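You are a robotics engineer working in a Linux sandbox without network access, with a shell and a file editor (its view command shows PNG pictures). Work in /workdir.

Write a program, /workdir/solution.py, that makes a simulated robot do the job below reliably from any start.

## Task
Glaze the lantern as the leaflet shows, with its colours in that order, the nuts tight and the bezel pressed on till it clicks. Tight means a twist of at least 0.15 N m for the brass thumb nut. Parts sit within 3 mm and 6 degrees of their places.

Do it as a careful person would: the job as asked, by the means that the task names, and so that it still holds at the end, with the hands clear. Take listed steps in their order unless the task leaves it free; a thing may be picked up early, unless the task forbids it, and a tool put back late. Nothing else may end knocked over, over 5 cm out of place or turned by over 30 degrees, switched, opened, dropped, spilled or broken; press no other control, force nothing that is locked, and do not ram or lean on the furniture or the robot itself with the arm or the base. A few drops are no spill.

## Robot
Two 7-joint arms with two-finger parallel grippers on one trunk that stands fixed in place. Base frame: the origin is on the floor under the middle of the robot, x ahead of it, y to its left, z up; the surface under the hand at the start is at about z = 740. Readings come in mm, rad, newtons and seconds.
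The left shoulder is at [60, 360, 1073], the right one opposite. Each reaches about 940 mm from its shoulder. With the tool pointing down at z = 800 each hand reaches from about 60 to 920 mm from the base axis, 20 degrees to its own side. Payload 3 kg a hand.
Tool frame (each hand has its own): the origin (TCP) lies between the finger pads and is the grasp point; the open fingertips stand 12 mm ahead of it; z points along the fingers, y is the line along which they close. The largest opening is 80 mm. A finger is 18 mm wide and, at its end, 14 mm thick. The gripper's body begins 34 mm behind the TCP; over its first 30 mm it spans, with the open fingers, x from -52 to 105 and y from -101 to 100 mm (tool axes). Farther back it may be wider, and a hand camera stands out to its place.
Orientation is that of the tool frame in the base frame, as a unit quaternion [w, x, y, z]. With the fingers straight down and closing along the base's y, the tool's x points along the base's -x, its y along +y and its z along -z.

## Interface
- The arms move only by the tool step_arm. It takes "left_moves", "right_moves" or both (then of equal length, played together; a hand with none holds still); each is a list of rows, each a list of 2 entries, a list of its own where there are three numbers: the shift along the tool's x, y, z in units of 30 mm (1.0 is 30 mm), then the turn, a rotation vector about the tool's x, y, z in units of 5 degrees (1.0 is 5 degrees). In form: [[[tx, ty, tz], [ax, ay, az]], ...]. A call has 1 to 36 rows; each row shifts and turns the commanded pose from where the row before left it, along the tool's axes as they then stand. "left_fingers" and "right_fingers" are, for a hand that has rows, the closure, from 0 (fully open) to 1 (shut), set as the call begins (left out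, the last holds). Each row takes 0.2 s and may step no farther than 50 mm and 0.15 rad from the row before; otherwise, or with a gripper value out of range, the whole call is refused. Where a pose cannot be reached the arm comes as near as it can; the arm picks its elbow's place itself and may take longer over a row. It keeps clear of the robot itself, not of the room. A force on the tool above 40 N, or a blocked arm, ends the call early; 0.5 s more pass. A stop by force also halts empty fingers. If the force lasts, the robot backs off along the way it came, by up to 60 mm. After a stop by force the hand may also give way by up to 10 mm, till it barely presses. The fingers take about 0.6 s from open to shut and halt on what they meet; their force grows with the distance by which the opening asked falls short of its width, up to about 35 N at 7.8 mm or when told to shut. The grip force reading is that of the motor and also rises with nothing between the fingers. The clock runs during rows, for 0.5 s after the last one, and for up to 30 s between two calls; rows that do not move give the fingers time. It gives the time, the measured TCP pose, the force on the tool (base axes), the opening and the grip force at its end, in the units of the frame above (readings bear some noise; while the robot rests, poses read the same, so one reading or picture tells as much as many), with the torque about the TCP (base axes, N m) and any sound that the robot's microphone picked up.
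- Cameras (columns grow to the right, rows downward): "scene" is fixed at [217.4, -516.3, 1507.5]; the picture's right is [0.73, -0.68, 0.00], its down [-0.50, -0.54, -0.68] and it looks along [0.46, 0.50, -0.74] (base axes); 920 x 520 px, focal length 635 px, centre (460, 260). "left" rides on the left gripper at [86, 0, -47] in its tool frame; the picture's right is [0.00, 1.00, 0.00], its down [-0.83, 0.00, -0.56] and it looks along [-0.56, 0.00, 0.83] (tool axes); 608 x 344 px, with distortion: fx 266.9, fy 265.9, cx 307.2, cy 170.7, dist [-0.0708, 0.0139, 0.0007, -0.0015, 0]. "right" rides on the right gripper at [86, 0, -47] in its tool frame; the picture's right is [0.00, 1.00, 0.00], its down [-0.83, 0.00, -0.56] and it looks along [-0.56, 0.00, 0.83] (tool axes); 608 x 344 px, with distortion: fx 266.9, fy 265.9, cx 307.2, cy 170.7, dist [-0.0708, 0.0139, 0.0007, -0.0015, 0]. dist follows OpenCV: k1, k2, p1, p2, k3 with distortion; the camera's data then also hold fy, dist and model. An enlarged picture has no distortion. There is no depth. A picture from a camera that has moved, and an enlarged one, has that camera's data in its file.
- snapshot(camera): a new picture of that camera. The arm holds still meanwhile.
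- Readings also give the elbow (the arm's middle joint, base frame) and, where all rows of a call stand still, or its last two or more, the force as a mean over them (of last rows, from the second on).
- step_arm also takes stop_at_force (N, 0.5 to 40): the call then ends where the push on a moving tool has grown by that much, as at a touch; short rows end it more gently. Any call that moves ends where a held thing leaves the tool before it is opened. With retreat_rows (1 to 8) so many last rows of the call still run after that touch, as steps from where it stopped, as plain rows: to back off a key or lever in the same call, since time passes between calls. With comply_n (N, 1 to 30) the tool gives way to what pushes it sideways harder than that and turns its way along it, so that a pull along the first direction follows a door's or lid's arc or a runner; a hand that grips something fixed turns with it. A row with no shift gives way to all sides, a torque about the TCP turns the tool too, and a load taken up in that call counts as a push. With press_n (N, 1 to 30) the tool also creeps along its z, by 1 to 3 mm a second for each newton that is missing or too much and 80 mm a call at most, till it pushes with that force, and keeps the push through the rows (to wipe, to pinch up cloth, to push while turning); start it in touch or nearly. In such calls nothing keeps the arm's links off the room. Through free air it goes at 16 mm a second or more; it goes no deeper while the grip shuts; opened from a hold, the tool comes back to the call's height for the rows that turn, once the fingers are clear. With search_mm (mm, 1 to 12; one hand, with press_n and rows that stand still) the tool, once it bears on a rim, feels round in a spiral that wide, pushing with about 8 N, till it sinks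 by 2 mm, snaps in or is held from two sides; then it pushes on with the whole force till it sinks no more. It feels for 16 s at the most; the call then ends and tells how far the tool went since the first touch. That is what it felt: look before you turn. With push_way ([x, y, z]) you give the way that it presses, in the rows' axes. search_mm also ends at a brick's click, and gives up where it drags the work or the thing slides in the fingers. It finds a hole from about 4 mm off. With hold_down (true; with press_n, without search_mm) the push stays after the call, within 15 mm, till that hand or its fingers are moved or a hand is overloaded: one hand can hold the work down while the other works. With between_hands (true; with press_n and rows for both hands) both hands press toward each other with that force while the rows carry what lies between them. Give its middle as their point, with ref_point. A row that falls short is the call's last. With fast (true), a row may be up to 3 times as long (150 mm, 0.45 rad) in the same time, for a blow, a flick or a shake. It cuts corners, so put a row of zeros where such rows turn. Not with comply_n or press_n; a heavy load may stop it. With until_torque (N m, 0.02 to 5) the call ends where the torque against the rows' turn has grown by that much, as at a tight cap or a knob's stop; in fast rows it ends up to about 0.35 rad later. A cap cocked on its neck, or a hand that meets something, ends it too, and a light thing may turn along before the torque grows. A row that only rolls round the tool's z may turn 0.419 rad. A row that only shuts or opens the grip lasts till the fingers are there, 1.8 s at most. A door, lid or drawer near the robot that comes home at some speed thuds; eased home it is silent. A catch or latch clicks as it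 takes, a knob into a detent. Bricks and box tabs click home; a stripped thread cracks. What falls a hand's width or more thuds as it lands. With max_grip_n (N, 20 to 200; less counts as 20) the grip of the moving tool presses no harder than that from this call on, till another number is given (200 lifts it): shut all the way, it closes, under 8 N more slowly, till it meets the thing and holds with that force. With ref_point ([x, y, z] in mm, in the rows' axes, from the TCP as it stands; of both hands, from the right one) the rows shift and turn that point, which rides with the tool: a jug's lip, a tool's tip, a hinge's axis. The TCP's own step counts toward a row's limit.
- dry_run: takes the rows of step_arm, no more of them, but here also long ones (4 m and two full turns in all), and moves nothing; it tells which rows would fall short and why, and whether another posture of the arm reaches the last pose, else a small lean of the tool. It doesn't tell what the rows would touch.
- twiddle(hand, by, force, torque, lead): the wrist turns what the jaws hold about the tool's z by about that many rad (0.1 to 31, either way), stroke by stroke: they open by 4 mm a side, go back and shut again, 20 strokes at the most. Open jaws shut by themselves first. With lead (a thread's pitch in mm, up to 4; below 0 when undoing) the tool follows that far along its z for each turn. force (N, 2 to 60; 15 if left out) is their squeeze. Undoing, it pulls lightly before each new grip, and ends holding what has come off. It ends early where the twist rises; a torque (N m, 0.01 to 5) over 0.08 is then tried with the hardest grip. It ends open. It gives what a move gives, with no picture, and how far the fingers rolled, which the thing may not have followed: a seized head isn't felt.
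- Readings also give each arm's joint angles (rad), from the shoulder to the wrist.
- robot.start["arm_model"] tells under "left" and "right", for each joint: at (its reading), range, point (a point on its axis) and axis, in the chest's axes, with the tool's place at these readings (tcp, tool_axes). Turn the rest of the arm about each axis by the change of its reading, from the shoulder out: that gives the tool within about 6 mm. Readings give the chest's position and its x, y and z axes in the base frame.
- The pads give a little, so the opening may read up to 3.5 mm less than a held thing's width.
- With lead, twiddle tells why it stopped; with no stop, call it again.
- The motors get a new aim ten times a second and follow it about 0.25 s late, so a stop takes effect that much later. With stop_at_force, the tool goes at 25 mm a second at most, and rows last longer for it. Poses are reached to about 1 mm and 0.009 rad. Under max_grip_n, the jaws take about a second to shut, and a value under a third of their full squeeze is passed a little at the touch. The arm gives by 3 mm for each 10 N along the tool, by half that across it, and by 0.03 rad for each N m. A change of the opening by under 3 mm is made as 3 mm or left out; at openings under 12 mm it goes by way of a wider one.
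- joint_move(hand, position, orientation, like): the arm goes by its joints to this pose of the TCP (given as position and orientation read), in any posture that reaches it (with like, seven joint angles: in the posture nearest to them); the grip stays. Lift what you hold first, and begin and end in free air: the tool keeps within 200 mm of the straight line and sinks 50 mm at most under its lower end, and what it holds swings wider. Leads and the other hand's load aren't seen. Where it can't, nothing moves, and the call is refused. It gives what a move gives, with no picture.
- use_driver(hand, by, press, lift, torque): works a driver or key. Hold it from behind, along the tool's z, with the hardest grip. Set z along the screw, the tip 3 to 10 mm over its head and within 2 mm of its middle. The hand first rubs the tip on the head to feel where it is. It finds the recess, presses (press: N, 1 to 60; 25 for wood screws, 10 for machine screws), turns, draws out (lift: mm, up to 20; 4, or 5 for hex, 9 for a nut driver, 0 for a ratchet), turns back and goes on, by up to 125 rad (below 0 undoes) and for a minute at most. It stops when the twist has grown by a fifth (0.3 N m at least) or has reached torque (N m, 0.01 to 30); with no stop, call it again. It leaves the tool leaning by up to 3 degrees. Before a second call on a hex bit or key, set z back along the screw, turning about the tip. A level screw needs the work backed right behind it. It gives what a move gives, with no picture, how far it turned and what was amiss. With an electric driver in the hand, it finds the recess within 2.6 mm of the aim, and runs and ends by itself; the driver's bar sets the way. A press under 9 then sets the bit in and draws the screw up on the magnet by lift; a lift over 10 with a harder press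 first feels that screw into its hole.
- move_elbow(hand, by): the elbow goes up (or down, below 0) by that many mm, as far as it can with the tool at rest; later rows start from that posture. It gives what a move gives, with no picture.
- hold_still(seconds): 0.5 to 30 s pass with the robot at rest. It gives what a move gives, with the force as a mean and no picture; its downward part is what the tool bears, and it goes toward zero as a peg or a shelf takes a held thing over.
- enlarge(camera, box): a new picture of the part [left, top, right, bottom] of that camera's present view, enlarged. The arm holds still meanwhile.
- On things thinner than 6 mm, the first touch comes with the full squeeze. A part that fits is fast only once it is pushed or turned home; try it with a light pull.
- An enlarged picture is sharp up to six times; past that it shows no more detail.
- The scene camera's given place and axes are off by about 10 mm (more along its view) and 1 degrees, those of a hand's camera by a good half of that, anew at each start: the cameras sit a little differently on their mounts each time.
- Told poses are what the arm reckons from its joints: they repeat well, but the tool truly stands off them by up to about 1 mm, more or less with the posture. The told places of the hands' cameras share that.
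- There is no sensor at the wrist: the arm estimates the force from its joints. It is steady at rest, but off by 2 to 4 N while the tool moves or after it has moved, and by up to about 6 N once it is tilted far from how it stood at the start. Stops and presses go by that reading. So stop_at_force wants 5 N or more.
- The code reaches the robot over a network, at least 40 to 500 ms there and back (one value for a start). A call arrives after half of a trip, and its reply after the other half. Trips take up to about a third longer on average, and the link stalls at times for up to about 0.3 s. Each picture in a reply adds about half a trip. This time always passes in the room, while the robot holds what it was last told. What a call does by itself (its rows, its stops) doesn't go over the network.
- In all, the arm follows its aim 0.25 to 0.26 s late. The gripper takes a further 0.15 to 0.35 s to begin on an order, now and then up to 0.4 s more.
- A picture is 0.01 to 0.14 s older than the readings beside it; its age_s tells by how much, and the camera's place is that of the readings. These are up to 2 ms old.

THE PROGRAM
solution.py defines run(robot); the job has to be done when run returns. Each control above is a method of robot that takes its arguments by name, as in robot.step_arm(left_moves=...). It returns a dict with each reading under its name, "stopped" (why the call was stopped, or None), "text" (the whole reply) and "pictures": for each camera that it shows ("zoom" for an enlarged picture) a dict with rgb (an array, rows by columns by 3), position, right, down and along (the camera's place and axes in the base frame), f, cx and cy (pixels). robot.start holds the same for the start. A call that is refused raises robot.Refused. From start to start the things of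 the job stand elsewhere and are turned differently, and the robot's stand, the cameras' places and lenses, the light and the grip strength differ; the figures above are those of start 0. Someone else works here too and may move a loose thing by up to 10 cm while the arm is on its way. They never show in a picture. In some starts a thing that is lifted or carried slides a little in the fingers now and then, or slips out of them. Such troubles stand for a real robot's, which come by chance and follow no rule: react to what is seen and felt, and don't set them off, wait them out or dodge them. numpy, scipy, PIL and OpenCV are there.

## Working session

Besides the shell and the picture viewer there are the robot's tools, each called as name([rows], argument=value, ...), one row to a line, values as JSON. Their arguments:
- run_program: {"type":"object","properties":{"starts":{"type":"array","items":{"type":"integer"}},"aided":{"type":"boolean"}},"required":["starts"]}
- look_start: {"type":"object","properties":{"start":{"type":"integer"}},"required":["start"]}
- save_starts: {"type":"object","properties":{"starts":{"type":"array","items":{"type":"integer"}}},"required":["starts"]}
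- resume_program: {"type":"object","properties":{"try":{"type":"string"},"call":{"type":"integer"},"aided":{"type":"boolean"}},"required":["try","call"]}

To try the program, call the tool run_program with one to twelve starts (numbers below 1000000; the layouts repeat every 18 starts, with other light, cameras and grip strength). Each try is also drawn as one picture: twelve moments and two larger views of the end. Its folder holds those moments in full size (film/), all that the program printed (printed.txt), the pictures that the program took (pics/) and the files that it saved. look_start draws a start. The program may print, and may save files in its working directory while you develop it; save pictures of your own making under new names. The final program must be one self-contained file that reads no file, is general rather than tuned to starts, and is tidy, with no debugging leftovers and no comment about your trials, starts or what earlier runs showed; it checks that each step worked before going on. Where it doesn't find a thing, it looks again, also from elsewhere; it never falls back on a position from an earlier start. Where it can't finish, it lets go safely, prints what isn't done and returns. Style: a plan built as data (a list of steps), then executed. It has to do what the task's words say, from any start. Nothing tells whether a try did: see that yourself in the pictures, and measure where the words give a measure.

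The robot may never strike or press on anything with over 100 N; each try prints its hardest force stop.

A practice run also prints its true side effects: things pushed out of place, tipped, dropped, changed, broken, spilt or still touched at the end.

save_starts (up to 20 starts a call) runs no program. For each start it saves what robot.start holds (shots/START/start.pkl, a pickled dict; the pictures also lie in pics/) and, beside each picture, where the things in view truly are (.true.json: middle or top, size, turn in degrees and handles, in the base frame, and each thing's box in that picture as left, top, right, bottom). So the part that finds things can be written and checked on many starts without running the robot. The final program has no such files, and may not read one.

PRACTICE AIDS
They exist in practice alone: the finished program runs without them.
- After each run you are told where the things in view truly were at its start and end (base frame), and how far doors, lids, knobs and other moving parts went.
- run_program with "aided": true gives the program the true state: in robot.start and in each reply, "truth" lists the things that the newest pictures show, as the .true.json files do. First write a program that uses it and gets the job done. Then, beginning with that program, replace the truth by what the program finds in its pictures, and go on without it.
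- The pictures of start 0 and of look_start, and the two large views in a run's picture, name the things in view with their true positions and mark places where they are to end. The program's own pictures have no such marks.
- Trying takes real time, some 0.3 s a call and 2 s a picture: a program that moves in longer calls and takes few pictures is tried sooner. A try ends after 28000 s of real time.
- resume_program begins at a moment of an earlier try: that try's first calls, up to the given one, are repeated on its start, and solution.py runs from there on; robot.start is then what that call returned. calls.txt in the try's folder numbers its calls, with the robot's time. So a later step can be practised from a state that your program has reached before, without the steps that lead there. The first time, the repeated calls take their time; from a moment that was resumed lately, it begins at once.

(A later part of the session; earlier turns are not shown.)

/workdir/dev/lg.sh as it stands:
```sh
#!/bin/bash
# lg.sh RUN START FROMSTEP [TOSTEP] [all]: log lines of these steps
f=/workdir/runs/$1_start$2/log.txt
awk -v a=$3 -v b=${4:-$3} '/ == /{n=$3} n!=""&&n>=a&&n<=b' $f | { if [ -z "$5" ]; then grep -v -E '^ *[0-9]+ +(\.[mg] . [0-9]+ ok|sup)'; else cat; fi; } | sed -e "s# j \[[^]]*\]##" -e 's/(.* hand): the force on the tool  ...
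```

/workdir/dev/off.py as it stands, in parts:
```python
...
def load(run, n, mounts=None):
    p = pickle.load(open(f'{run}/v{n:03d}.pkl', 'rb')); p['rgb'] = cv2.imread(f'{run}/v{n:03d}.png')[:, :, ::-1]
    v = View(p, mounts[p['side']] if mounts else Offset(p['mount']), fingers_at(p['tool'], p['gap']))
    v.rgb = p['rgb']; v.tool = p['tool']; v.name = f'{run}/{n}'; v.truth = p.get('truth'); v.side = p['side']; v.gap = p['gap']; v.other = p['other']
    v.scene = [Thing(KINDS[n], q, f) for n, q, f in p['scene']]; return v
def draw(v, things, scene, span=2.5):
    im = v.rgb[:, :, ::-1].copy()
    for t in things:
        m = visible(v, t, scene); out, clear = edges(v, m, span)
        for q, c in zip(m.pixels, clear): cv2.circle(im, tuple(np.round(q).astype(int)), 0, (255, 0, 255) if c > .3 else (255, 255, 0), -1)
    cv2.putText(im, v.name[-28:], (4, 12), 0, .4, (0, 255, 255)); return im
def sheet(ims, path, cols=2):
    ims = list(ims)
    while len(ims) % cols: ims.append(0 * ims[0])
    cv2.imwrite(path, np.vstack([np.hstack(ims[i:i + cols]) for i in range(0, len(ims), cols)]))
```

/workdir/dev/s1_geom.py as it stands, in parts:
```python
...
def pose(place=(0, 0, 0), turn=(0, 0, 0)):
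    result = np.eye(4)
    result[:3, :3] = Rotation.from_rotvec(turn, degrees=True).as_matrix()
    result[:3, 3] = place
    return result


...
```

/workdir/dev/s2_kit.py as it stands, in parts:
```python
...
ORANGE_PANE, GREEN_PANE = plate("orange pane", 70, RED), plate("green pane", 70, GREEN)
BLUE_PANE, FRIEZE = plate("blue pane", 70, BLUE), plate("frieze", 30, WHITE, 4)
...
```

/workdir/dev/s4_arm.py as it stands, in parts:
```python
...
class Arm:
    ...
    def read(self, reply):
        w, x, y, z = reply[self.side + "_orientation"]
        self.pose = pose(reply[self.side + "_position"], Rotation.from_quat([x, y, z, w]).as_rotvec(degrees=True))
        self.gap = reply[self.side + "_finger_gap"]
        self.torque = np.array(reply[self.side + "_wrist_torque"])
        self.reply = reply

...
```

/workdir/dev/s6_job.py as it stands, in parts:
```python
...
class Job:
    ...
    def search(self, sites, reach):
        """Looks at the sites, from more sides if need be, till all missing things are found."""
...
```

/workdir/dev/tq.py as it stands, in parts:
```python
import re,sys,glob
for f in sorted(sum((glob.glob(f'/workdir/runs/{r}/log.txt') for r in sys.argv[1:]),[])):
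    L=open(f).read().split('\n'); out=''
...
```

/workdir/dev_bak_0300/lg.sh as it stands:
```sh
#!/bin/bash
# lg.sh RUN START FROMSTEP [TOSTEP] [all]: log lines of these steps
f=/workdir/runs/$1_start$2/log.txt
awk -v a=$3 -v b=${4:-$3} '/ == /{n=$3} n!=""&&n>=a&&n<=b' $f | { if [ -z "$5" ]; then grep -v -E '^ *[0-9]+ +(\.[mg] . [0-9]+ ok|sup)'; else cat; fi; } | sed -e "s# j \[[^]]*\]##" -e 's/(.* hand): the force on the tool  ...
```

```bash
cd /workdir; dev/lg.sh 020 109 11 11; dev/lg.sh 020 124 9 9; dev/lg.sh 020 121 11 11
```

```text
 405 == 11 frieze 120 right cost 1 w3 tilt 0 drop 0.0 stroke 0 from [-164 -214] call 217 wall 1310
 412 .F r 5 ok [605.8 -315.5 786.2] y90 e [0.2 0.4 -0.9] 0.3 F [-1 1 2] Tz 0.06 Tt 0.06 gap 21.4 
 414 pick d [-0.6 -1.0 -0.0 0.0 -0.0 -0.8] true-est [-0.6 0.9 1.2]
 418 hover v77 sup 0.60 d [1.2 -0.0 -1.4 2.7 0.2 0.1] base d [0.0 0.1 -0.2 -0.1] at [770.5 -100.7 759.1 0.4] true-est [-0.5 1.4 -0.8]
 423 .F r 11 NO [740.6 -46.5 874.8] y30 e [-0.1 -0.2 5.0] 0.4 F [0 0 1] Tz 0.06 Tt 0.06 gap 2.0 row 11 
 426 hover v79 sup 0.62 d [0.1 0.1 0.1 0.3 -0.0 0.1] base d [0.3 0.3 0.0 -0.0] at [770.8 -100.4 759.1 0.4] true-est [0.1 1.2 -0.7] tilt 2
 431 .F r 11 NO [740.6 -46.5 875.2] y30 e [-0.4 -0.5 5.5] 0.1 F [-1 -0 0] Tz 0.02 Tt 0.02 gap 2.0 row 11 
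 433 hover v81 sup 0.63 d [-0.4 0.2 0.1 0.9 0.1 0.2] base d [-0.3 -0.0 -0.1 0.0] at [770.5 -100.4 759.0 0.4] true-est [-0.2 0.5 -0.8] tilt 3
 438 .F r 12 NO [740.2 -46.5 903.7] y30 e [0.2 0.3 34.2] 0.2 F [1 1 1] Tz 0.04 Tt 0.05 gap 2.0 row 7 
 440 hover v83 sup 0.71 d [0.0 -0.2 0.5 0.0 -0.0 0.2] base d [-0.0 0.0 0.2 -0.0] at [770.5 -100.4 759.3 0.4] true-est [0.2 1.3 -2.0] tilt 4
 445 .F r 12 NO [741.2 -46.2 877.1] y30 e [-1.3 -0.9 7.9] 0.4 F [-3 -1 -1] Tz 0.14 Tt 0.14 gap 2.0 row 12 
 448 hover v85 sup 0.63 d [0.0 -0.1 0.2 -0.0 0.1 0.1] base d [0.1 -0.0 -0.2 -0.0] at [770.5 -100.4 759.1 0.4] true-est [0.5 1.3 -1.8] tilt 4
 453 .F r 12 NO [740.9 -46.2 875.0] y30 e [-0.0 -1.3 6.2] 0.5 F [-2 -1 2] Tz 0.15 Tt 0.14 gap 2.0 row 12 
 456 hover v87 sup 0.66 d [-0.5 0.4 -0.2 0.1 0.4 0.5] base d [0.2 0.1 0.2 0.0] at [770.8 -100.3 759.2 0.4] true-est [-0.2 0.7 -2.2] tilt 3
 460 .F r 12 NO [743.1 -46.5 907.4] y29 e [1.0 0.6 38.2] 0.6 F [0 1 2] Tz -0.01 Tt -0.01 gap 2.0 row 5 
 462 hover v89 sup 0.57 d [0.2 0.1 -0.7 0.4 -0.0 0.2] base d [-0.1 0.1 -0.3 -0.0] at [770.7 -100.3 758.9 0.3] true-est [-0.2 0.5 -1.2] tilt 4
 466 .F r 11 NO [739.9 -46.7 903.6] y30 e [0.6 0.5 34.1] 0.5 F [3 1 3] Tz -0.01 Tt -0.00 gap 2.0 row 7 
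 468 hover v91 sup 0.64 d [-0.4 -0.0 -0.1 -0.2 0.0 0.1] base d [-0.2 0.2 0.1 0.0] at [770.5 -100.0 759.0 0.4] true-est [0.6 -0.0 -1.7] tilt 4
 472 .F r 12 NO [744.5 -44.2 907.3] y29 e [0.7 0.6 37.6] 0.6 F [-0 1 4] Tz -0.10 Tt -0.10 gap 2.0 row 5 
 483 .F r 9 NO [605.3 -314.1 801.0] y89 e [0.3 -0.5 14.5] 0.1 F [-1 -0 2] Tz 0.06 Tt 0.05 gap 2.0 row 7 
 489 END wall 1605
 449 == 9 frieze 60 right cost 2 w3 tilt 0 drop 0.0 stroke 0 from [-165 -123] call 194 wall 1325
 459 .F r 5 ok [603.9 -374.5 787.6] y90 e [0.2 0.1 -0.8] 0.2 F [0 -0 0] Tz 0.16 Tt 0.16 gap 21.4 
 462 pick d [-0.5 -1.0 -0.1 -0.0 -0.0 0.4] true-est [1.3 -0.4 -0.1]
 467 hover v67 sup 0.57 d [-1.0 -1.9 2.3 1.6 -0.5 0.3] base d [-0.1 1.3 -0.0 -0.2] at [769.1 -249.0 759.8 -0.4] true-est [1.3 -2.6 -2.2]
 472 .F r 12 NO [801.8 -199.2 904.2] y-31 e [0.3 -0.0 37.0] 0.4 F [-0 0 -1] Tz 0.17 Tt 0.17 gap 2.4 row 6 
 475 hover v69 sup 0.47 d [0.1 -0.5 0.8 0.6 -0.3 -0.3] base d [-0.2 0.4 -0.0 0.1] at [769.0 -248.6 759.8 -0.3] true-est [2.4 -3.1 -1.9] tilt 1
 480 .F r 12 NO [802.2 -198.6 904.3] y-30 e [0.3 0.6 37.9] 0.5 F [0 -1 -0] Tz -0.03 Tt -0.03 gap 2.4 row 5 
 482 hover v71 sup 0.56 d [-0.0 0.1 -0.7 -0.6 0.0 0.1] base d [0.0 -0.0 0.4 -0.0] at [769.0 -248.6 760.2 -0.3] true-est [2.1 -3.3 -2.1] tilt 2
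 489 .F r 11 NO [800.5 -197.5 872.0] y-30 e [0.0 0.9 4.5] 0.3 F [-3 1 1] Tz 0.03 Tt 0.03 gap 2.4 row 11 
 493 hover v73 sup 0.63 d [-0.5 -0.1 0.2 -0.3 0.3 0.1] base d [0.0 0.3 -0.1 0.1] at [769.0 -248.3 760.1 -0.3] true-est [1.7 -2.8 -2.9] tilt 1
 498 .F r 12 NO [802.0 -198.7 903.9] y-30 e [-0.5 1.0 36.7] 0.4 F [-1 -0 -0] Tz 0.11 Tt 0.11 gap 2.4 row 5 
 500 hover v75 sup 0.64 d [0.7 -0.4 -0.4 0.0 0.0 -0.3] base d [-0.1 -0.3 -0.1 -0.1] at [768.8 -248.7 760.0 -0.3] true-est [2.5 -3.1 -2.8] tilt 1
 505 .F r 12 NO [802.9 -197.2 904.0] y-30 e [0.3 0.9 36.4] 0.3 F [-1 -0 1] Tz 0.13 Tt 0.13 gap 2.4 row 5 
 508 hover v77 sup 0.62 d [0.1 0.9 0.9 0.7 -0.1 0.3] base d [-0.0 -0.1 0.0 0.0] at [768.8 -248.8 760.1 -0.3] true-est [1.6 -2.9 -3.3] tilt 1
 513 .F r 12 NO [801.6 -200.5 904.3] y-31 e [0.7 -0.7 37.6] 0.4 F [-1 -1 1] Tz 0.03 Tt 0.03 gap 2.4 row 5 
 515 hover v79 sup 0.63 d [-0.3 -0.1 -0.6 0.7 -0.3 -0.1] base d [-0.0 0.3 0.0 -0.0] at [768.8 -248.5 760.1 -0.3] true-est [1.8 -3.1 -2.4] tilt 2
 521 .F r 12 NO [799.2 -197.7 902.2] y-30 e [-0.1 0.1 35.0] 0.6 F [-0 -0 -1] Tz 0.08 Tt 0.08 gap 2.4 row 7 
 523 hover v81 sup 0.64 d [-0.1 0.6 -0.3 0.2 0.2 -0.0] base d [0.1 0.1 -0.1 -0.0] at [768.9 -248.4 760.0 -0.3] true-est [1.3 -3.2 -2.6] tilt 2
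 528 .F r 11 NO [802.6 -198.8 904.9] y-30 e [-0.8 1.3 37.4] 0.1 F [-4 1 0] Tz -0.06 Tt -0.06 gap 2.4 row 4 
 543 .F r 9 NO [605.6 -371.0 798.0] y90 e [0.5 0.8 13.5] 0.2 F [1 -0 0] Tz -0.07 Tt -0.06 gap 2.4 row 7 
 550 END wall 1653
 470 == 11 frieze 120 right cost 1 w3 tilt 0 drop 0.0 stroke 0 from [-65 -105] call 240 wall 1426
 478 .F r 5 ok [719.8 -174.9 788.4] y90 e [0.3 0.3 -0.5] 0.3 F [-0 -2 1] Tz 0.10 Tt 0.10 gap 21.4 
 480 pick d [-0.5 -0.8 -0.0 0.0 -0.0 -0.6] true-est [0.5 0.2 -0.6]
 483 hover v85 sup 0.75 d [-0.4 -0.3 3.5 0.2 -0.3 -0.6] base d [-0.4 0.5 0.6 -0.1] at [785.0 -69.0 761.2 0.1] true-est [0.5 0.2 -3.9]
 489 .F r 12 NO [755.6 -16.6 872.7] y30 e [0.0 0.1 5.1] 0.2 F [-1 -1 2] Tz 0.13 Tt 0.13 gap 2.5 row 12 
 492 hover v87 sup 0.67 d [0.4 0.2 -1.6 2.0 0.4 -0.2] base d [-0.0 -0.3 -0.2 0.0] at [785.0 -69.4 761.0 0.1] true-est [0.7 0.0 -2.1]
 497 .F r 12 NO [755.9 -16.6 873.6] y31 e [0.0 -0.4 4.7] 0.2 F [-1 -1 -0] Tz 0.06 Tt 0.07 gap 2.5 row 12 
 500 hover v89 sup 0.69 d [-0.3 0.2 0.1 1.4 -0.1 -0.0] base d [-0.0 0.3 0.2 -0.1] at [785.0 -69.1 761.2 0.0] true-est [1.2 0.3 -2.7] tilt 2
 505 .F r 12 NO [755.2 -16.7 902.2] y31 e [-0.1 -0.0 33.3] 0.2 F [1 -0 -1] Tz 0.00 Tt -0.00 gap 2.5 row 8 
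 507 hover v91 sup 0.71 d [-0.3 -0.2 0.2 -0.6 0.0 -0.0] base d [0.1 0.1 -0.1 -0.0] at [785.0 -69.0 761.1 0.0] true-est [1.6 0.1 -2.8] tilt 4
 511 .F r 12 NO [758.5 -15.0 906.1] y31 e [0.8 0.6 37.4] 0.4 F [0 1 1] Tz -0.04 Tt -0.04 gap 2.5 row 6 
 513 hover v93 sup 0.73 d [0.3 -0.3 0.2 -0.1 0.0 0.0] base d [-0.1 -0.2 0.2 -0.0] at [785.0 -69.2 761.2 0.0] true-est [0.8 0.6 -3.5] tilt 4
 518 .F r 11 NO [755.7 -16.2 874.0] y30 e [-0.3 -1.1 5.4] 0.4 F [-2 -3 2] Tz -0.28 Tt -0.26 gap 2.5 row 11 
 521 hover v95 sup 0.68 d [-0.0 -0.1 0.4 -0.2 -0.1 -0.1] base d [-0.1 -0.0 -0.0 0.1] at [784.8 -69.3 761.2 0.1] true-est [0.9 0.2 -3.2] tilt 3
 527 .F r 12 NO [756.1 -16.8 873.7] y31 e [-0.9 0.3 5.5] 0.3 F [-2 0 2] Tz -0.11 Tt -0.10 gap 2.5 row 12 
 530 hover v97 sup 0.67 d [0.0 0.5 -0.5 0.2 0.2 0.0] base d [0.2 0.2 -0.0 -0.0] at [785.1 -69.0 761.2 0.0] true-est [1.3 -0.5 -2.3] tilt 3
 534 .F r 11 NO [754.1 -17.0 902.9] y30 e [0.1 0.4 34.2] 0.5 F [3 2 1] Tz 0.05 Tt 0.05 gap 2.5 row 7 
 536 hover v99 sup 0.70 d [-0.6 -0.6 0.1 0.2 -0.1 0.1] base d [-0.1 -0.2 -0.0 -0.0] at [785.0 -69.3 761.1 0.0] true-est [1.7 -0.1 -3.0] tilt 3
 540 .F r 12 NO [760.7 -14.7 906.0] y31 e [1.4 0.6 37.4] 0.5 F [-0 -0 2] Tz 0.07 Tt 0.08 gap 2.5 row 6 
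 550 .F r 9 NO [721.4 -173.0 799.1] y90 e [0.9 0.0 14.0] 0.3 F [1 -1 0] Tz -0.03 Tt -0.02 gap 2.5 row 6 
 557 END wall 1726
```

```bash
cd /workdir; cat dev/v1.py; cat > /tmp/v.py <<'E'
exec(open('/workdir/dev/off.py').read())
ims=[]
for run,ns in (('runs/020_start124',(68,69)),('runs/020_start121',(86,87))):
  for n in ns:
    v=load(run,n); t=max((x for x in v.scene if x.kind is FRIEZE),key=lambda x:x.pose[2,3])
    ims.append(cv2.resize(draw(v,[t,v.scene[0]],v.scene),None,fx=1.5,fy=1.5))
sheet(ims,'/tmp/a.png')
E
python3 /tmp/v.py
```

```text
exec(open('/workdir/dev/off.py').read())
# v1.py KINDS run:n ... : overlay the scene as it was after the fit (taken from the next picture) 
kind = sys.argv[1]; ims = []
for a in sys.argv[2:]:
    run, n = a.split(':'); run = 'runs/' + run.replace('_', '_start'); n = int(n)
    v = load(run, n); sc = v.scene
    ims.append(draw(v, [t for t in sc if t.kind.name in kind.split(',')], sc))
sheet(ims, '/tmp/a.png', 2)
```

View /tmp/a.png

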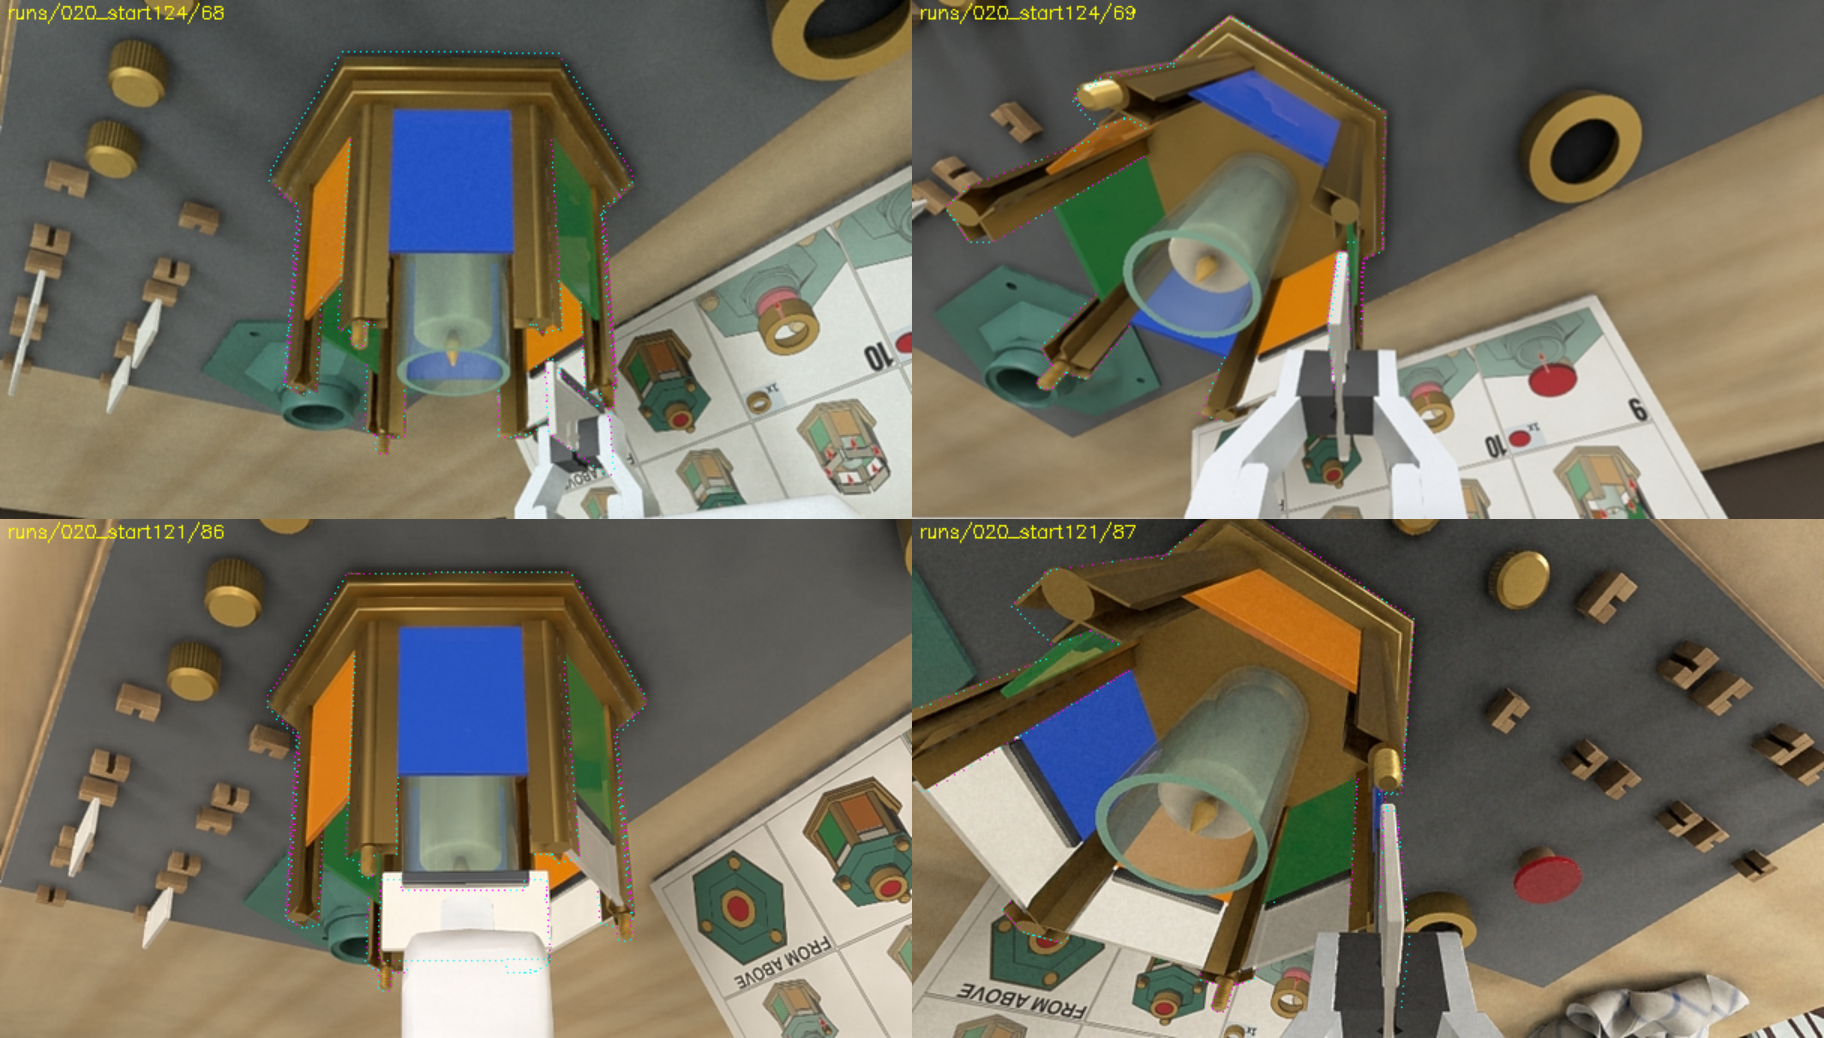

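```bash
cd /workdir; cat > dev/st3.py <<'E'
import re,glob,sys,numpy as np
# per plate: tangential error before / after the first hover fit (relative to the frame's own error), tries, end heights
def vec(s): return np.array(s.split(),float)
rows=[]
for f in sorted(sum((glob.glob(f'/workdir/runs/{r}_start*/log.txt') for r in sys.argv[1:]),[])):
    txt=open(f).read(); st=int(re.search(r'start(\d+)',f)[1]); out=''
    for blk in txt.split(' == ')[1:]:
        h=blk.split('\n')[0]
        if 'pane' not in h and 'frieze' not in h: continue
        a=float(re.search(r'(pane|frieze) (\S+)',h)[2]); t=np.array([-np.sin(np.radians(a)),np.cos(np.radians(a)),0]); r=np.array([t[1],-t[0],0])
        hov=re.findall(r'hover v\d+ sup (\S+) d \[([^]]*)\] base d \[([^]]*)\] at \[([^]]*)\] true-est \[([^]]*)\]',blk)
        F=re.findall(r'\.F . \d+ (\S+) \[[^]]*\] y\S+ e \[([^]]*)\]',blk)[1:]
        if not hov: continue
        s,d,bd,at,te=hov[0]; d,at,te=vec(d),vec(at),vec(te)
        Ft=np.array([770,round(at[1]/50)*50,760.]) if st%18!=13 else np.array([786.,-69.6,760])
        rel=te-(Ft-at[:3]); rows.append(('frieze' in h,a,rel@t,rel@r,rel[2],d[1],len(F),' w3 ' in h))
        out+=f' | {"f" if "frieze" in h else "p"}{a%360:.0f}{"" if " w3 " in h else "E"} t{rel@t:+.1f} r{rel@r:+.1f} z{rel[2]:+.1f} '+','.join(f'{vec(e)[2]:.0f}' for ok,e in F)
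    print(st,out)
R=np.array(rows,float)
for k in (0,1):
    X=R[R[:,0]==k]; print('frieze' if k else 'pane',len(X),'rms t r z',np.sqrt((X[:,2:5]**2).mean(0)).round(2),'mean',X[:,2:5].mean(0).round(2),'tries',np.bincount(X[:,6].astype(int)))
    for a in sorted(set(X[:,1])):
        Y=X[X[:,1]==a]; print('  ',a,len(Y),'mean',Y[:,2:5].mean(0).round(2),'sd',Y[:,2:5].std(0).round(2),'tries',Y[:,6].mean().round(1))
E
python3 dev/st3.py 020; grep CAL runs/020_start*/log.txt | sed 's#runs/020_start##; s#/log.txt##'
```

```text
109  | p180 t-0.9 r-0.4 z-1.3 1 | p240 t+1.1 r+0.5 z-1.7 3 | p300 t-0.4 r-0.1 z-1.0 3 | p0 t-1.3 r-0.0 z-0.9 -1 | p60 t-0.3 r+0.3 z-0.3 1 | p120 t+0.2 r+0.6 z-0.6 2 | f0 t-1.3 r+0.1 z-0.8 3 | f60 t-0.2 r-0.5 z-0.1 3 | f300 t-0.4 r+0.8 z-0.6 2 | f120 t-0.3 r+0.6 z-1.7 5,6,34,8,6,38,34,38,14
110  | p180 t+0.4 r-0.7 z+0.0 -0 | p240 t+0.2 r+0.1 z-0.9 3 | p300 t+0.4 r+0.5 z-1.2 10,3 | p0 t-0.1 r+1.0 z-0.5 3 | p60 t+1.2 r+1.1 z-0.8 2 | p120 t-0.2 r-0.8 z-0.4 2 | f0 t+0.8 r+0.4 z-0.3 3 | f60 t+0.5 r+1.1 z-0.0 3 | f300 t+0.7 r+0.3 z-0.2 2 | f120 t-0.4 r-0.9 z-2.0 5,5,5,2 | f240 t+0.5 r+0.1 z-1.2 3 | f180 t+0.8 r-0.2 z-0.2 2
112  | p180 t+0.2 r-0.3 z+0.0 2 | p240 t+0.1 r+0.0 z-1.1 3 | p300 t+0.9 r-0.5 z-0.9 3 | p0 t+0.2 r-0.5 z-0.7 1 | p60 t+2.9 r+0.9 z+0.6 101,97,97,101,97,101,96,1 | p120 t+0.1 r+0.6 z+0.2 2 | f0 t+0.6 r-0.4 z-1.7 5,3 | f60 t+0.7 r-0.3 z-1.0 3 | f300 t+0.8 r-0.4 z-0.2 3 | f120 t+0.4 r+0.6 z+0.2 2 | f240 t+0.1 r+0.1 z-0.0 2 | f180 t-0.7 r+0.2 z-0.3 2
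115  | p180 t-0.1 r-0.1 z-0.9 3 | p240 t-0.5 r-0.3 z-1.1 3 | p300 t-1.0 r+1.1 z-0.9 3 | p0 t-0.5 r+0.2 z-0.6 0 | p60 t-1.4 r-0.9 z-0.3 2 | p120 t+0.2 r-0.7 z-0.2 2 | f0 t+0.0 r+0.7 z-0.1 2 | f60 t-0.1 r+0.5 z-0.3 2 | f300 t-0.8 r+0.6 z-0.1 2 | f120 t+0.2 r-0.8 z+0.1 3 | f240 t-0.3 r-0.7 z-0.7 3 | f180 t-0.4 r+0.2 z-0.7 3
118  | p180 t-1.3 r-0.4 z-0.4 -0 | p240 t-1.3 r-0.3 z-0.6 3 | p300 t-0.9 r+1.4 z-0.5 2 | p0 t-0.6 r+1.1 z-1.8 -1 | p60 t-1.2 r+0.2 z-1.4 2 | p120 t-0.3 r+0.4 z-0.1 2 | f0 t-1.0 r+0.7 z-1.0 2 | f60 t-0.4 r+0.8 z-0.6 3 | f300 t-1.2 r+0.7 z-0.5 2 | f120 t-0.8 r-0.6 z-1.9 4 | f240 t-0.9 r+0.6 z-0.6 3 | f180 t+0.6 r-0.1 z-0.8 3
119  | p180 t-0.4 r+0.3 z-1.1 2 | p240 t+0.7 r+0.4 z-1.2 3 | p300 t-0.1 r-0.4 z+0.0 2 | p0 t-0.5 r+0.6 z-0.7 -0 | p60 t-0.7 r-0.2 z-0.9 0 | p120 t-0.5 r+0.4 z-1.0 3 | f0 t-0.1 r+0.6 z-0.9 2 | f60 t-0.5 r-0.2 z-0.9 3 | f300 t+0.3 r-0.4 z+0.1 2 | f120 t+0.1 r+0.4 z-0.4 2 | f240 t-0.2 r-0.2 z-1.1 3 | f180 t-1.0 r+0.3 z-0.6 2
121  | p180 t-0.2 r+0.1 z-0.5 -0 | p240 t-1.7 r-0.5 z-1.1 0 | p300 t-0.0 r+0.8 z-0.5 3 | p0E t-0.0 r-0.4 z-0.1 -0 | p60 t+0.2 r+0.5 z-0.8 -1 | p120 t+0.1 r+0.5 z-0.4 3 | f0E t-0.6 r-1.3 z+0.3 0 | f60 t+1.4 r+0.2 z-1.0 3 | f300 t-1.0 r+0.3 z-0.2 3 | f120 t+0.0 r+0.9 z-2.7 5,5,33,37,5,6,34,37,14
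122  | p180 t-0.4 r+0.5 z-0.5 2 | p240 t-0.9 r-0.8 z+0.3 2 | p300 t+0.3 r-0.5 z-1.4 2 | p0 t+0.2 r+0.1 z-0.2 -1 | p60 t+0.2 r-0.2 z-1.0 0 | p120 t+0.1 r-0.2 z-0.9 3 | f0 t-0.2 r-0.8 z-0.3 2 | f60 t-0.8 r+0.1 z-0.8 3 | f300 t-0.1 r-0.5 z-0.3 2 | f120 t+0.0 r+0.9 z-0.2 3 | f240 t-0.4 r-0.5 z-0.8 3 | f180 t-0.5 r+0.6 z-0.1 3
123  | p180 t-0.3 r-0.2 z-0.8 2 | p240 t+0.5 r+0.5 z-0.8 4 | p300 t-0.5 r+0.8 z-0.5 3 | p0 t-0.6 r+0.7 z-1.9 3 | p60 t-0.1 r-0.2 z-1.6 3 | p120 t+0.5 r-0.4 z+0.4 2 | f0 t-0.2 r+0.8 z-0.4 2 | f60 t-0.9 r+0.3 z-1.0 3 | f300 t+0.1 r+0.4 z+0.3 2 | f120 t+0.6 r+0.1 z+0.3 2 | f240 t+0.3 r+0.9 z-1.1 3 | f180 t-0.4 r+0.4 z-0.2 4
124  | p180 t+0.4 r+0.3 z-1.1 1 | p240 t+0.1 r+0.1 z-1.0 2 | p300 t-0.0 r+0.8 z-0.8 2 | p0 t-0.3 r+0.9 z-0.5 3 | p60 t+0.8 r+0.2 z-0.9 3 | p120 t-0.0 r-0.1 z-0.4 2 | f0 t-0.1 r+0.2 z-0.1 3 | f60 t-1.1 r-1.2 z-2.4 37,38,4,37,36,38,35,37,14
125  | p180 t-0.6 r-0.3 z-0.4 2 | p240 t+1.0 r+0.5 z-0.6 3 | p300 t+0.1 r-0.5 z-0.3 2 | p0 t+0.1 r-0.6 z-0.3 0 | p60 t-0.0 r+0.0 z-0.7 0 | p120 t-0.0 r-0.1 z-0.7 2 | f0 t+0.4 r+0.2 z-0.5 2 | f60 t-0.8 r+0.1 z-0.8 3 | f300 t-0.0 r+0.1 z+0.5 2 | f120 t-0.6 r+0.6 z-0.1 2 | f240 t+0.5 r+0.2 z-0.2 2 | f180 t-0.1 r-0.2 z-0.4 2
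139  | p180 t-0.5 r-0.5 z-0.9 3 | p240 t+0.1 r-1.1 z-1.2 0 | p300 t+0.5 r+0.2 z-0.5 2 | p0E t+1.1 r-0.1 z-0.1 -1 | p60 t+0.7 r+0.9 z-0.9 1 | p120 t-0.4 r+0.3 z-1.5 -1 | f0E t+0.9 r+0.2 z+0.1 1 | f60 t+1.0 r+1.0 z+0.6 2 | f300 t+0.6 r+0.1 z-0.8 3 | f120 t-0.8 r+0.1 z-0.4 2 | f240 t-1.0 r-1.0 z-0.7 4 | f180 t-0.4 r+0.2 z-0.4 3
pane 72 rms t r z [0.71 0.57 0.86] mean [-0.07  0.1  -0.7 ] tries [ 0 70  1  0  0  0  0  0  1]
   -120.0 12 mean [-0.06 -0.06 -0.92] sd [0.85 0.5  0.46] tries 1.0
   -60.0 12 mean [-0.06  0.29 -0.71] sd [0.54 0.68 0.38] tries 1.1
   -0.0 12 mean [-0.19  0.25 -0.69] sd [0.57 0.57 0.57] tries 1.0
   60.0 12 mean [ 0.21  0.21 -0.75] sd [1.1  0.55 0.54] tries 1.6
   120.0 12 mean [-0.03  0.04 -0.47] sd [0.27 0.49 0.5 ] tries 1.0
   180.0 12 mean [-0.31 -0.14 -0.66] sd [0.48 0.35 0.41] tries 1.0
frieze 64 rms t r z [0.63 0.57 0.85] mean [-0.12  0.13 -0.55] tries [ 0 59  1  0  1  0  0  0  0  3]
   -120.0 9 mean [-0.17 -0.04 -0.71] sd [0.53 0.57 0.38] tries 1.0
   -60.0 11 mean [-0.09  0.17 -0.18] sd [0.65 0.44 0.36] tries 1.0
   -0.0 12 mean [-0.07  0.12 -0.47] sd [0.65 0.62 0.53] tries 1.1
   60.0 12 mean [-0.09  0.17 -0.69] sd [0.78 0.62 0.7 ] tries 1.7
   120.0 11 mean [-0.14  0.18 -0.8 ] sd [0.45 0.64 1.01] tries 2.7
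   180.0 9 mean [-0.23  0.16 -0.41] sd [0.55 0.26 0.23] tries 1.0
109:  48 CAL [769.84 -99.90 758.71 0.00 -0.00 0.39] L [-0.44 -0.00 5.16 0.54 0.35 -0.96] R [-0.45 -3.75 -0.49 -0.23 0.40 -0.04]
110:  52 CAL [770.72 -149.98 760.99 -0.00 0.00 -0.34] L [3.54 4.13 -6.33 -0.18 0.47 0.20] R [5.24 -7.10 0.08 -0.03 0.32 0.58]
112:  46 CAL [770.04 -98.71 760.17 0.00 0.00 -0.03] L [-1.73 -3.00 0.96 0.12 0.15 -0.05] R [-4.63 1.40 -5.13 0.23 0.64 0.07]
115:  47 CAL [769.74 -100.10 759.39 -0.00 -0.00 0.47] L [-5.68 1.08 -5.39 -0.44 0.16 -0.32] R [-0.55 -6.63 -2.87 0.07 0.12 -0.17]
118:  51 CAL [770.36 -199.31 759.44 0.00 0.00 0.48] L [1.78 2.69 -17.12 0.94 -0.17 -0.42] R [1.78 -1.06 -16.02 0.35 0.58 -1.19]
119:  45 CAL [770.86 -49.18 760.21 0.00 -0.00 0.25] L [0.46 1.74 6.21 0.08 0.53 0.60] R [-1.12 -1.72 1.89 0.12 0.55 0.26]
121:  46 CAL [819.65 -49.80 760.16 -0.00 -0.00 0.07] L [-9.61 7.47 -2.33 0.62 0.37 0.32] R [-2.37 -2.65 11.39 -0.07 -0.37 -0.21]
121: 155 CAL [785.34 -69.24 760.47 -0.00 -0.00 0.30] L [-9.63 7.30 -2.49 0.58 0.44 0.26] R [-2.41 -2.79 11.13 -0.17 -0.35 -0.29]
122:  55 CAL [769.82 -49.86 759.76 0.00 0.00 0.12] L [-4.24 0.05 4.72 -0.38 -0.13 -0.22] R [-1.12 1.39 -16.21 -0.35 0.35 -0.48]
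123:  48 CAL [770.26 -150.20 759.92 -0.00 -0.00 0.02] L [5.49 4.90 0.35 0.20 -0.49 0.14] R [1.29 -1.90 1.33 0.48 0.41 0.18]
124:  56 CAL [770.14 -250.14 759.83 -0.00 -0.00 -0.16] L [3.08 5.74 5.79 -0.15 0.22 0.03] R [9.45 5.52 -14.22 0.24 -0.29 0.06]
125:  44 CAL [769.74 -49.76 759.27 0.00 -0.00 0.24] L [3.09 -0.14 -13.54 0.46 0.41 -0.06] R [-7.45 -1.18 -9.82 0.61 0.22 -0.58]
139:  47 CAL [820.03 -49.67 760.27 0.00 -0.00 -0.14] L [0.42 -4.73 4.62 0.22 -0.80 0.27] R [2.64 -2.92 -1.59 0.52 -0.06 -0.09]
139: 153 CAL [786.18 -68.65 759.86 0.00 -0.00 -0.04] L [-0.41 -5.40 4.99 0.09 -0.69 0.17] R [2.65 -2.26 -0.88 0.69 -0.05 -0.08]
```

```bash
cd /workdir; dev/lg.sh 020 112 6 6 | cut -c1-150; n=$(dev/lg.sh 020 112 6 6 | grep -m1 -o 'hover v[0-9]*' | tr -dc 0-9); cat > /tmp/v.py <<E
exec(open('/workdir/dev/off.py').read())
ims=[]
for run,ns in (('runs/020_start112',($n+1,$n+2)),):
  for n in ns:
    v=load(run,n); t=max((x for x in v.scene if x.kind is GREEN_PANE),key=lambda x:x.pose[2,3])
    ims.append(cv2.resize(draw(v,[t,v.scene[0]],v.scene),None,fx=1.5,fy=1.5))
sheet(ims,'/tmp/a.png')
E
python3 /tmp/v.py
```

```text
 270 == 6 green pane 60 right cost 11 w3 tilt 10 drop 0.0 stroke 0 from [-165 308] call 143 wall 1005
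 282 .F r 5 ok [605.7 212.0 829.2] y90 e [0.2 -0.4 0.1] 0.3 F [0 0 2] Tz 0.05 Tt 0.05 gap 20.7 
 284 pick d [-0.3 -0.6 -0.0 0.0 0.0 -0.1] true-est [-0.4 -1.9 -0.7]
 292 hover v56 sup 0.49 d [2.0 0.6 -1.4 -0.7 0.7 -1.0] base d [-1.3 -0.5 -0.4 0.2] at [769.0 -100.9 759.7 0.0] true-est [-1.1 3.1 0.9]
 294 hover v58 sup 0.48 d [-0.4 -0.6 0.3 0.0 -0.2 -0.2] base d [-0.0 0.1 0.2 -0.0] at [769.0 -100.9 759.9 -0.0] true-est [-1.1 3.6 0.1] tilt 1
 298 .F r 26 NO [803.4 -48.9 944.7] y-29 e [-0.4 -0.1 101.3] 0.7 F [-0 2 0] Tz 0.04 Tt 0.03 gap 2.4 row 7 
 300 hover v60 sup 0.51 d [0.2 0.7 0.3 -0.2 -0.0 0.2] base d [0.1 0.2 -0.5 -0.0] at [769.1 -100.7 759.4 -0.1] true-est [-2.0 2.9 1.1]
 304 .F r 25 NO [803.6 -47.4 945.2] y-29 e [0.3 0.7 97.2] 0.2 F [-0 1 0] Tz 0.14 Tt 0.11 gap 2.4 row 7 
 306 hover v62 sup 0.42 d [0.5 0.1 -0.3 -0.2 -0.2 -0.1] base d [-0.0 -0.3 0.3 -0.1] at [769.0 -101.0 759.7 -0.1] true-est [-1.8 2.9 0.2]
 310 .F r 24 NO [802.2 -47.4 944.7] y-29 e [0.2 -0.1 96.6] 0.4 F [-0 -0 1] Tz 0.22 Tt 0.19 gap 2.4 row 7 
 311 hover v64 sup 0.49 d [-0.1 -1.0 0.2 -0.3 0.1 0.0] base d [-0.1 0.1 0.1 -0.0] at [769.0 -100.9 759.8 -0.1] true-est [-1.3 3.4 0.4]
 315 .F r 26 NO [805.1 -48.1 944.8] y-29 e [0.5 0.8 101.0] 0.4 F [0 1 1] Tz 0.21 Tt 0.21 gap 2.4 row 8 
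 317 hover v66 sup 0.44 d [0.3 -0.0 -0.4 -0.1 -0.2 -0.2] base d [-0.1 0.0 -0.0 0.0] at [768.9 -100.9 759.8 -0.1] true-est [-1.3 3.7 0.7]
 321 .F r 24 NO [804.1 -47.1 944.9] y-29 e [0.2 0.1 96.6] 0.1 F [0 0 0] Tz 0.15 Tt 0.13 gap 2.4 row 7 
 323 hover v68 sup 0.39 d [-0.7 -0.2 0.0 -0.0 0.0 0.2] base d [0.4 0.4 -0.1 -0.1] at [769.3 -100.5 759.7 -0.2] true-est [-1.3 3.0 1.0]
 327 .F r 26 NO [803.1 -49.1 944.5] y-29 e [0.0 0.4 100.6] 0.1 F [0 1 0] Tz 0.03 Tt 0.04 gap 2.4 row 8 
 329 hover v70 sup 0.51 d [0.1 -0.1 -0.2 -0.7 0.3 -0.0] base d [0.1 -0.1 -0.1 -0.1] at [769.3 -100.6 759.6 -0.3] true-est [-2.1 2.7 0.8]
 333 .F r 24 NO [800.8 -46.4 944.8] y-29 e [-0.3 0.2 96.1] 0.2 F [0 0 1] Tz 0.04 Tt 0.03 gap 2.4 row 7 
 335 hover v72 sup 0.42 d [0.4 -0.8 0.2 -0.3 -0.3 -0.0] base d [-0.3 -0.3 0.1 0.1] at [769.1 -100.9 759.7 -0.2] true-est [-2.1 3.3 1.3]
 342 .F r 26 ok [805.7 -50.4 842.7] y-29 e [0.0 -0.7 1.3] 0.6 F [-1 -1 4] Tz 0.20 Tt 0.18 gap 2.4 
 346 check v74 sup 0.45 d [-0.1 -0.0 -1.0 0.0 -0.0 -0.0] base d [0.0 -0.0 0.1 -0.1] at [769.1 -100.9 759.8 -0.4] true-est [0.4 1.5 1.4]
```

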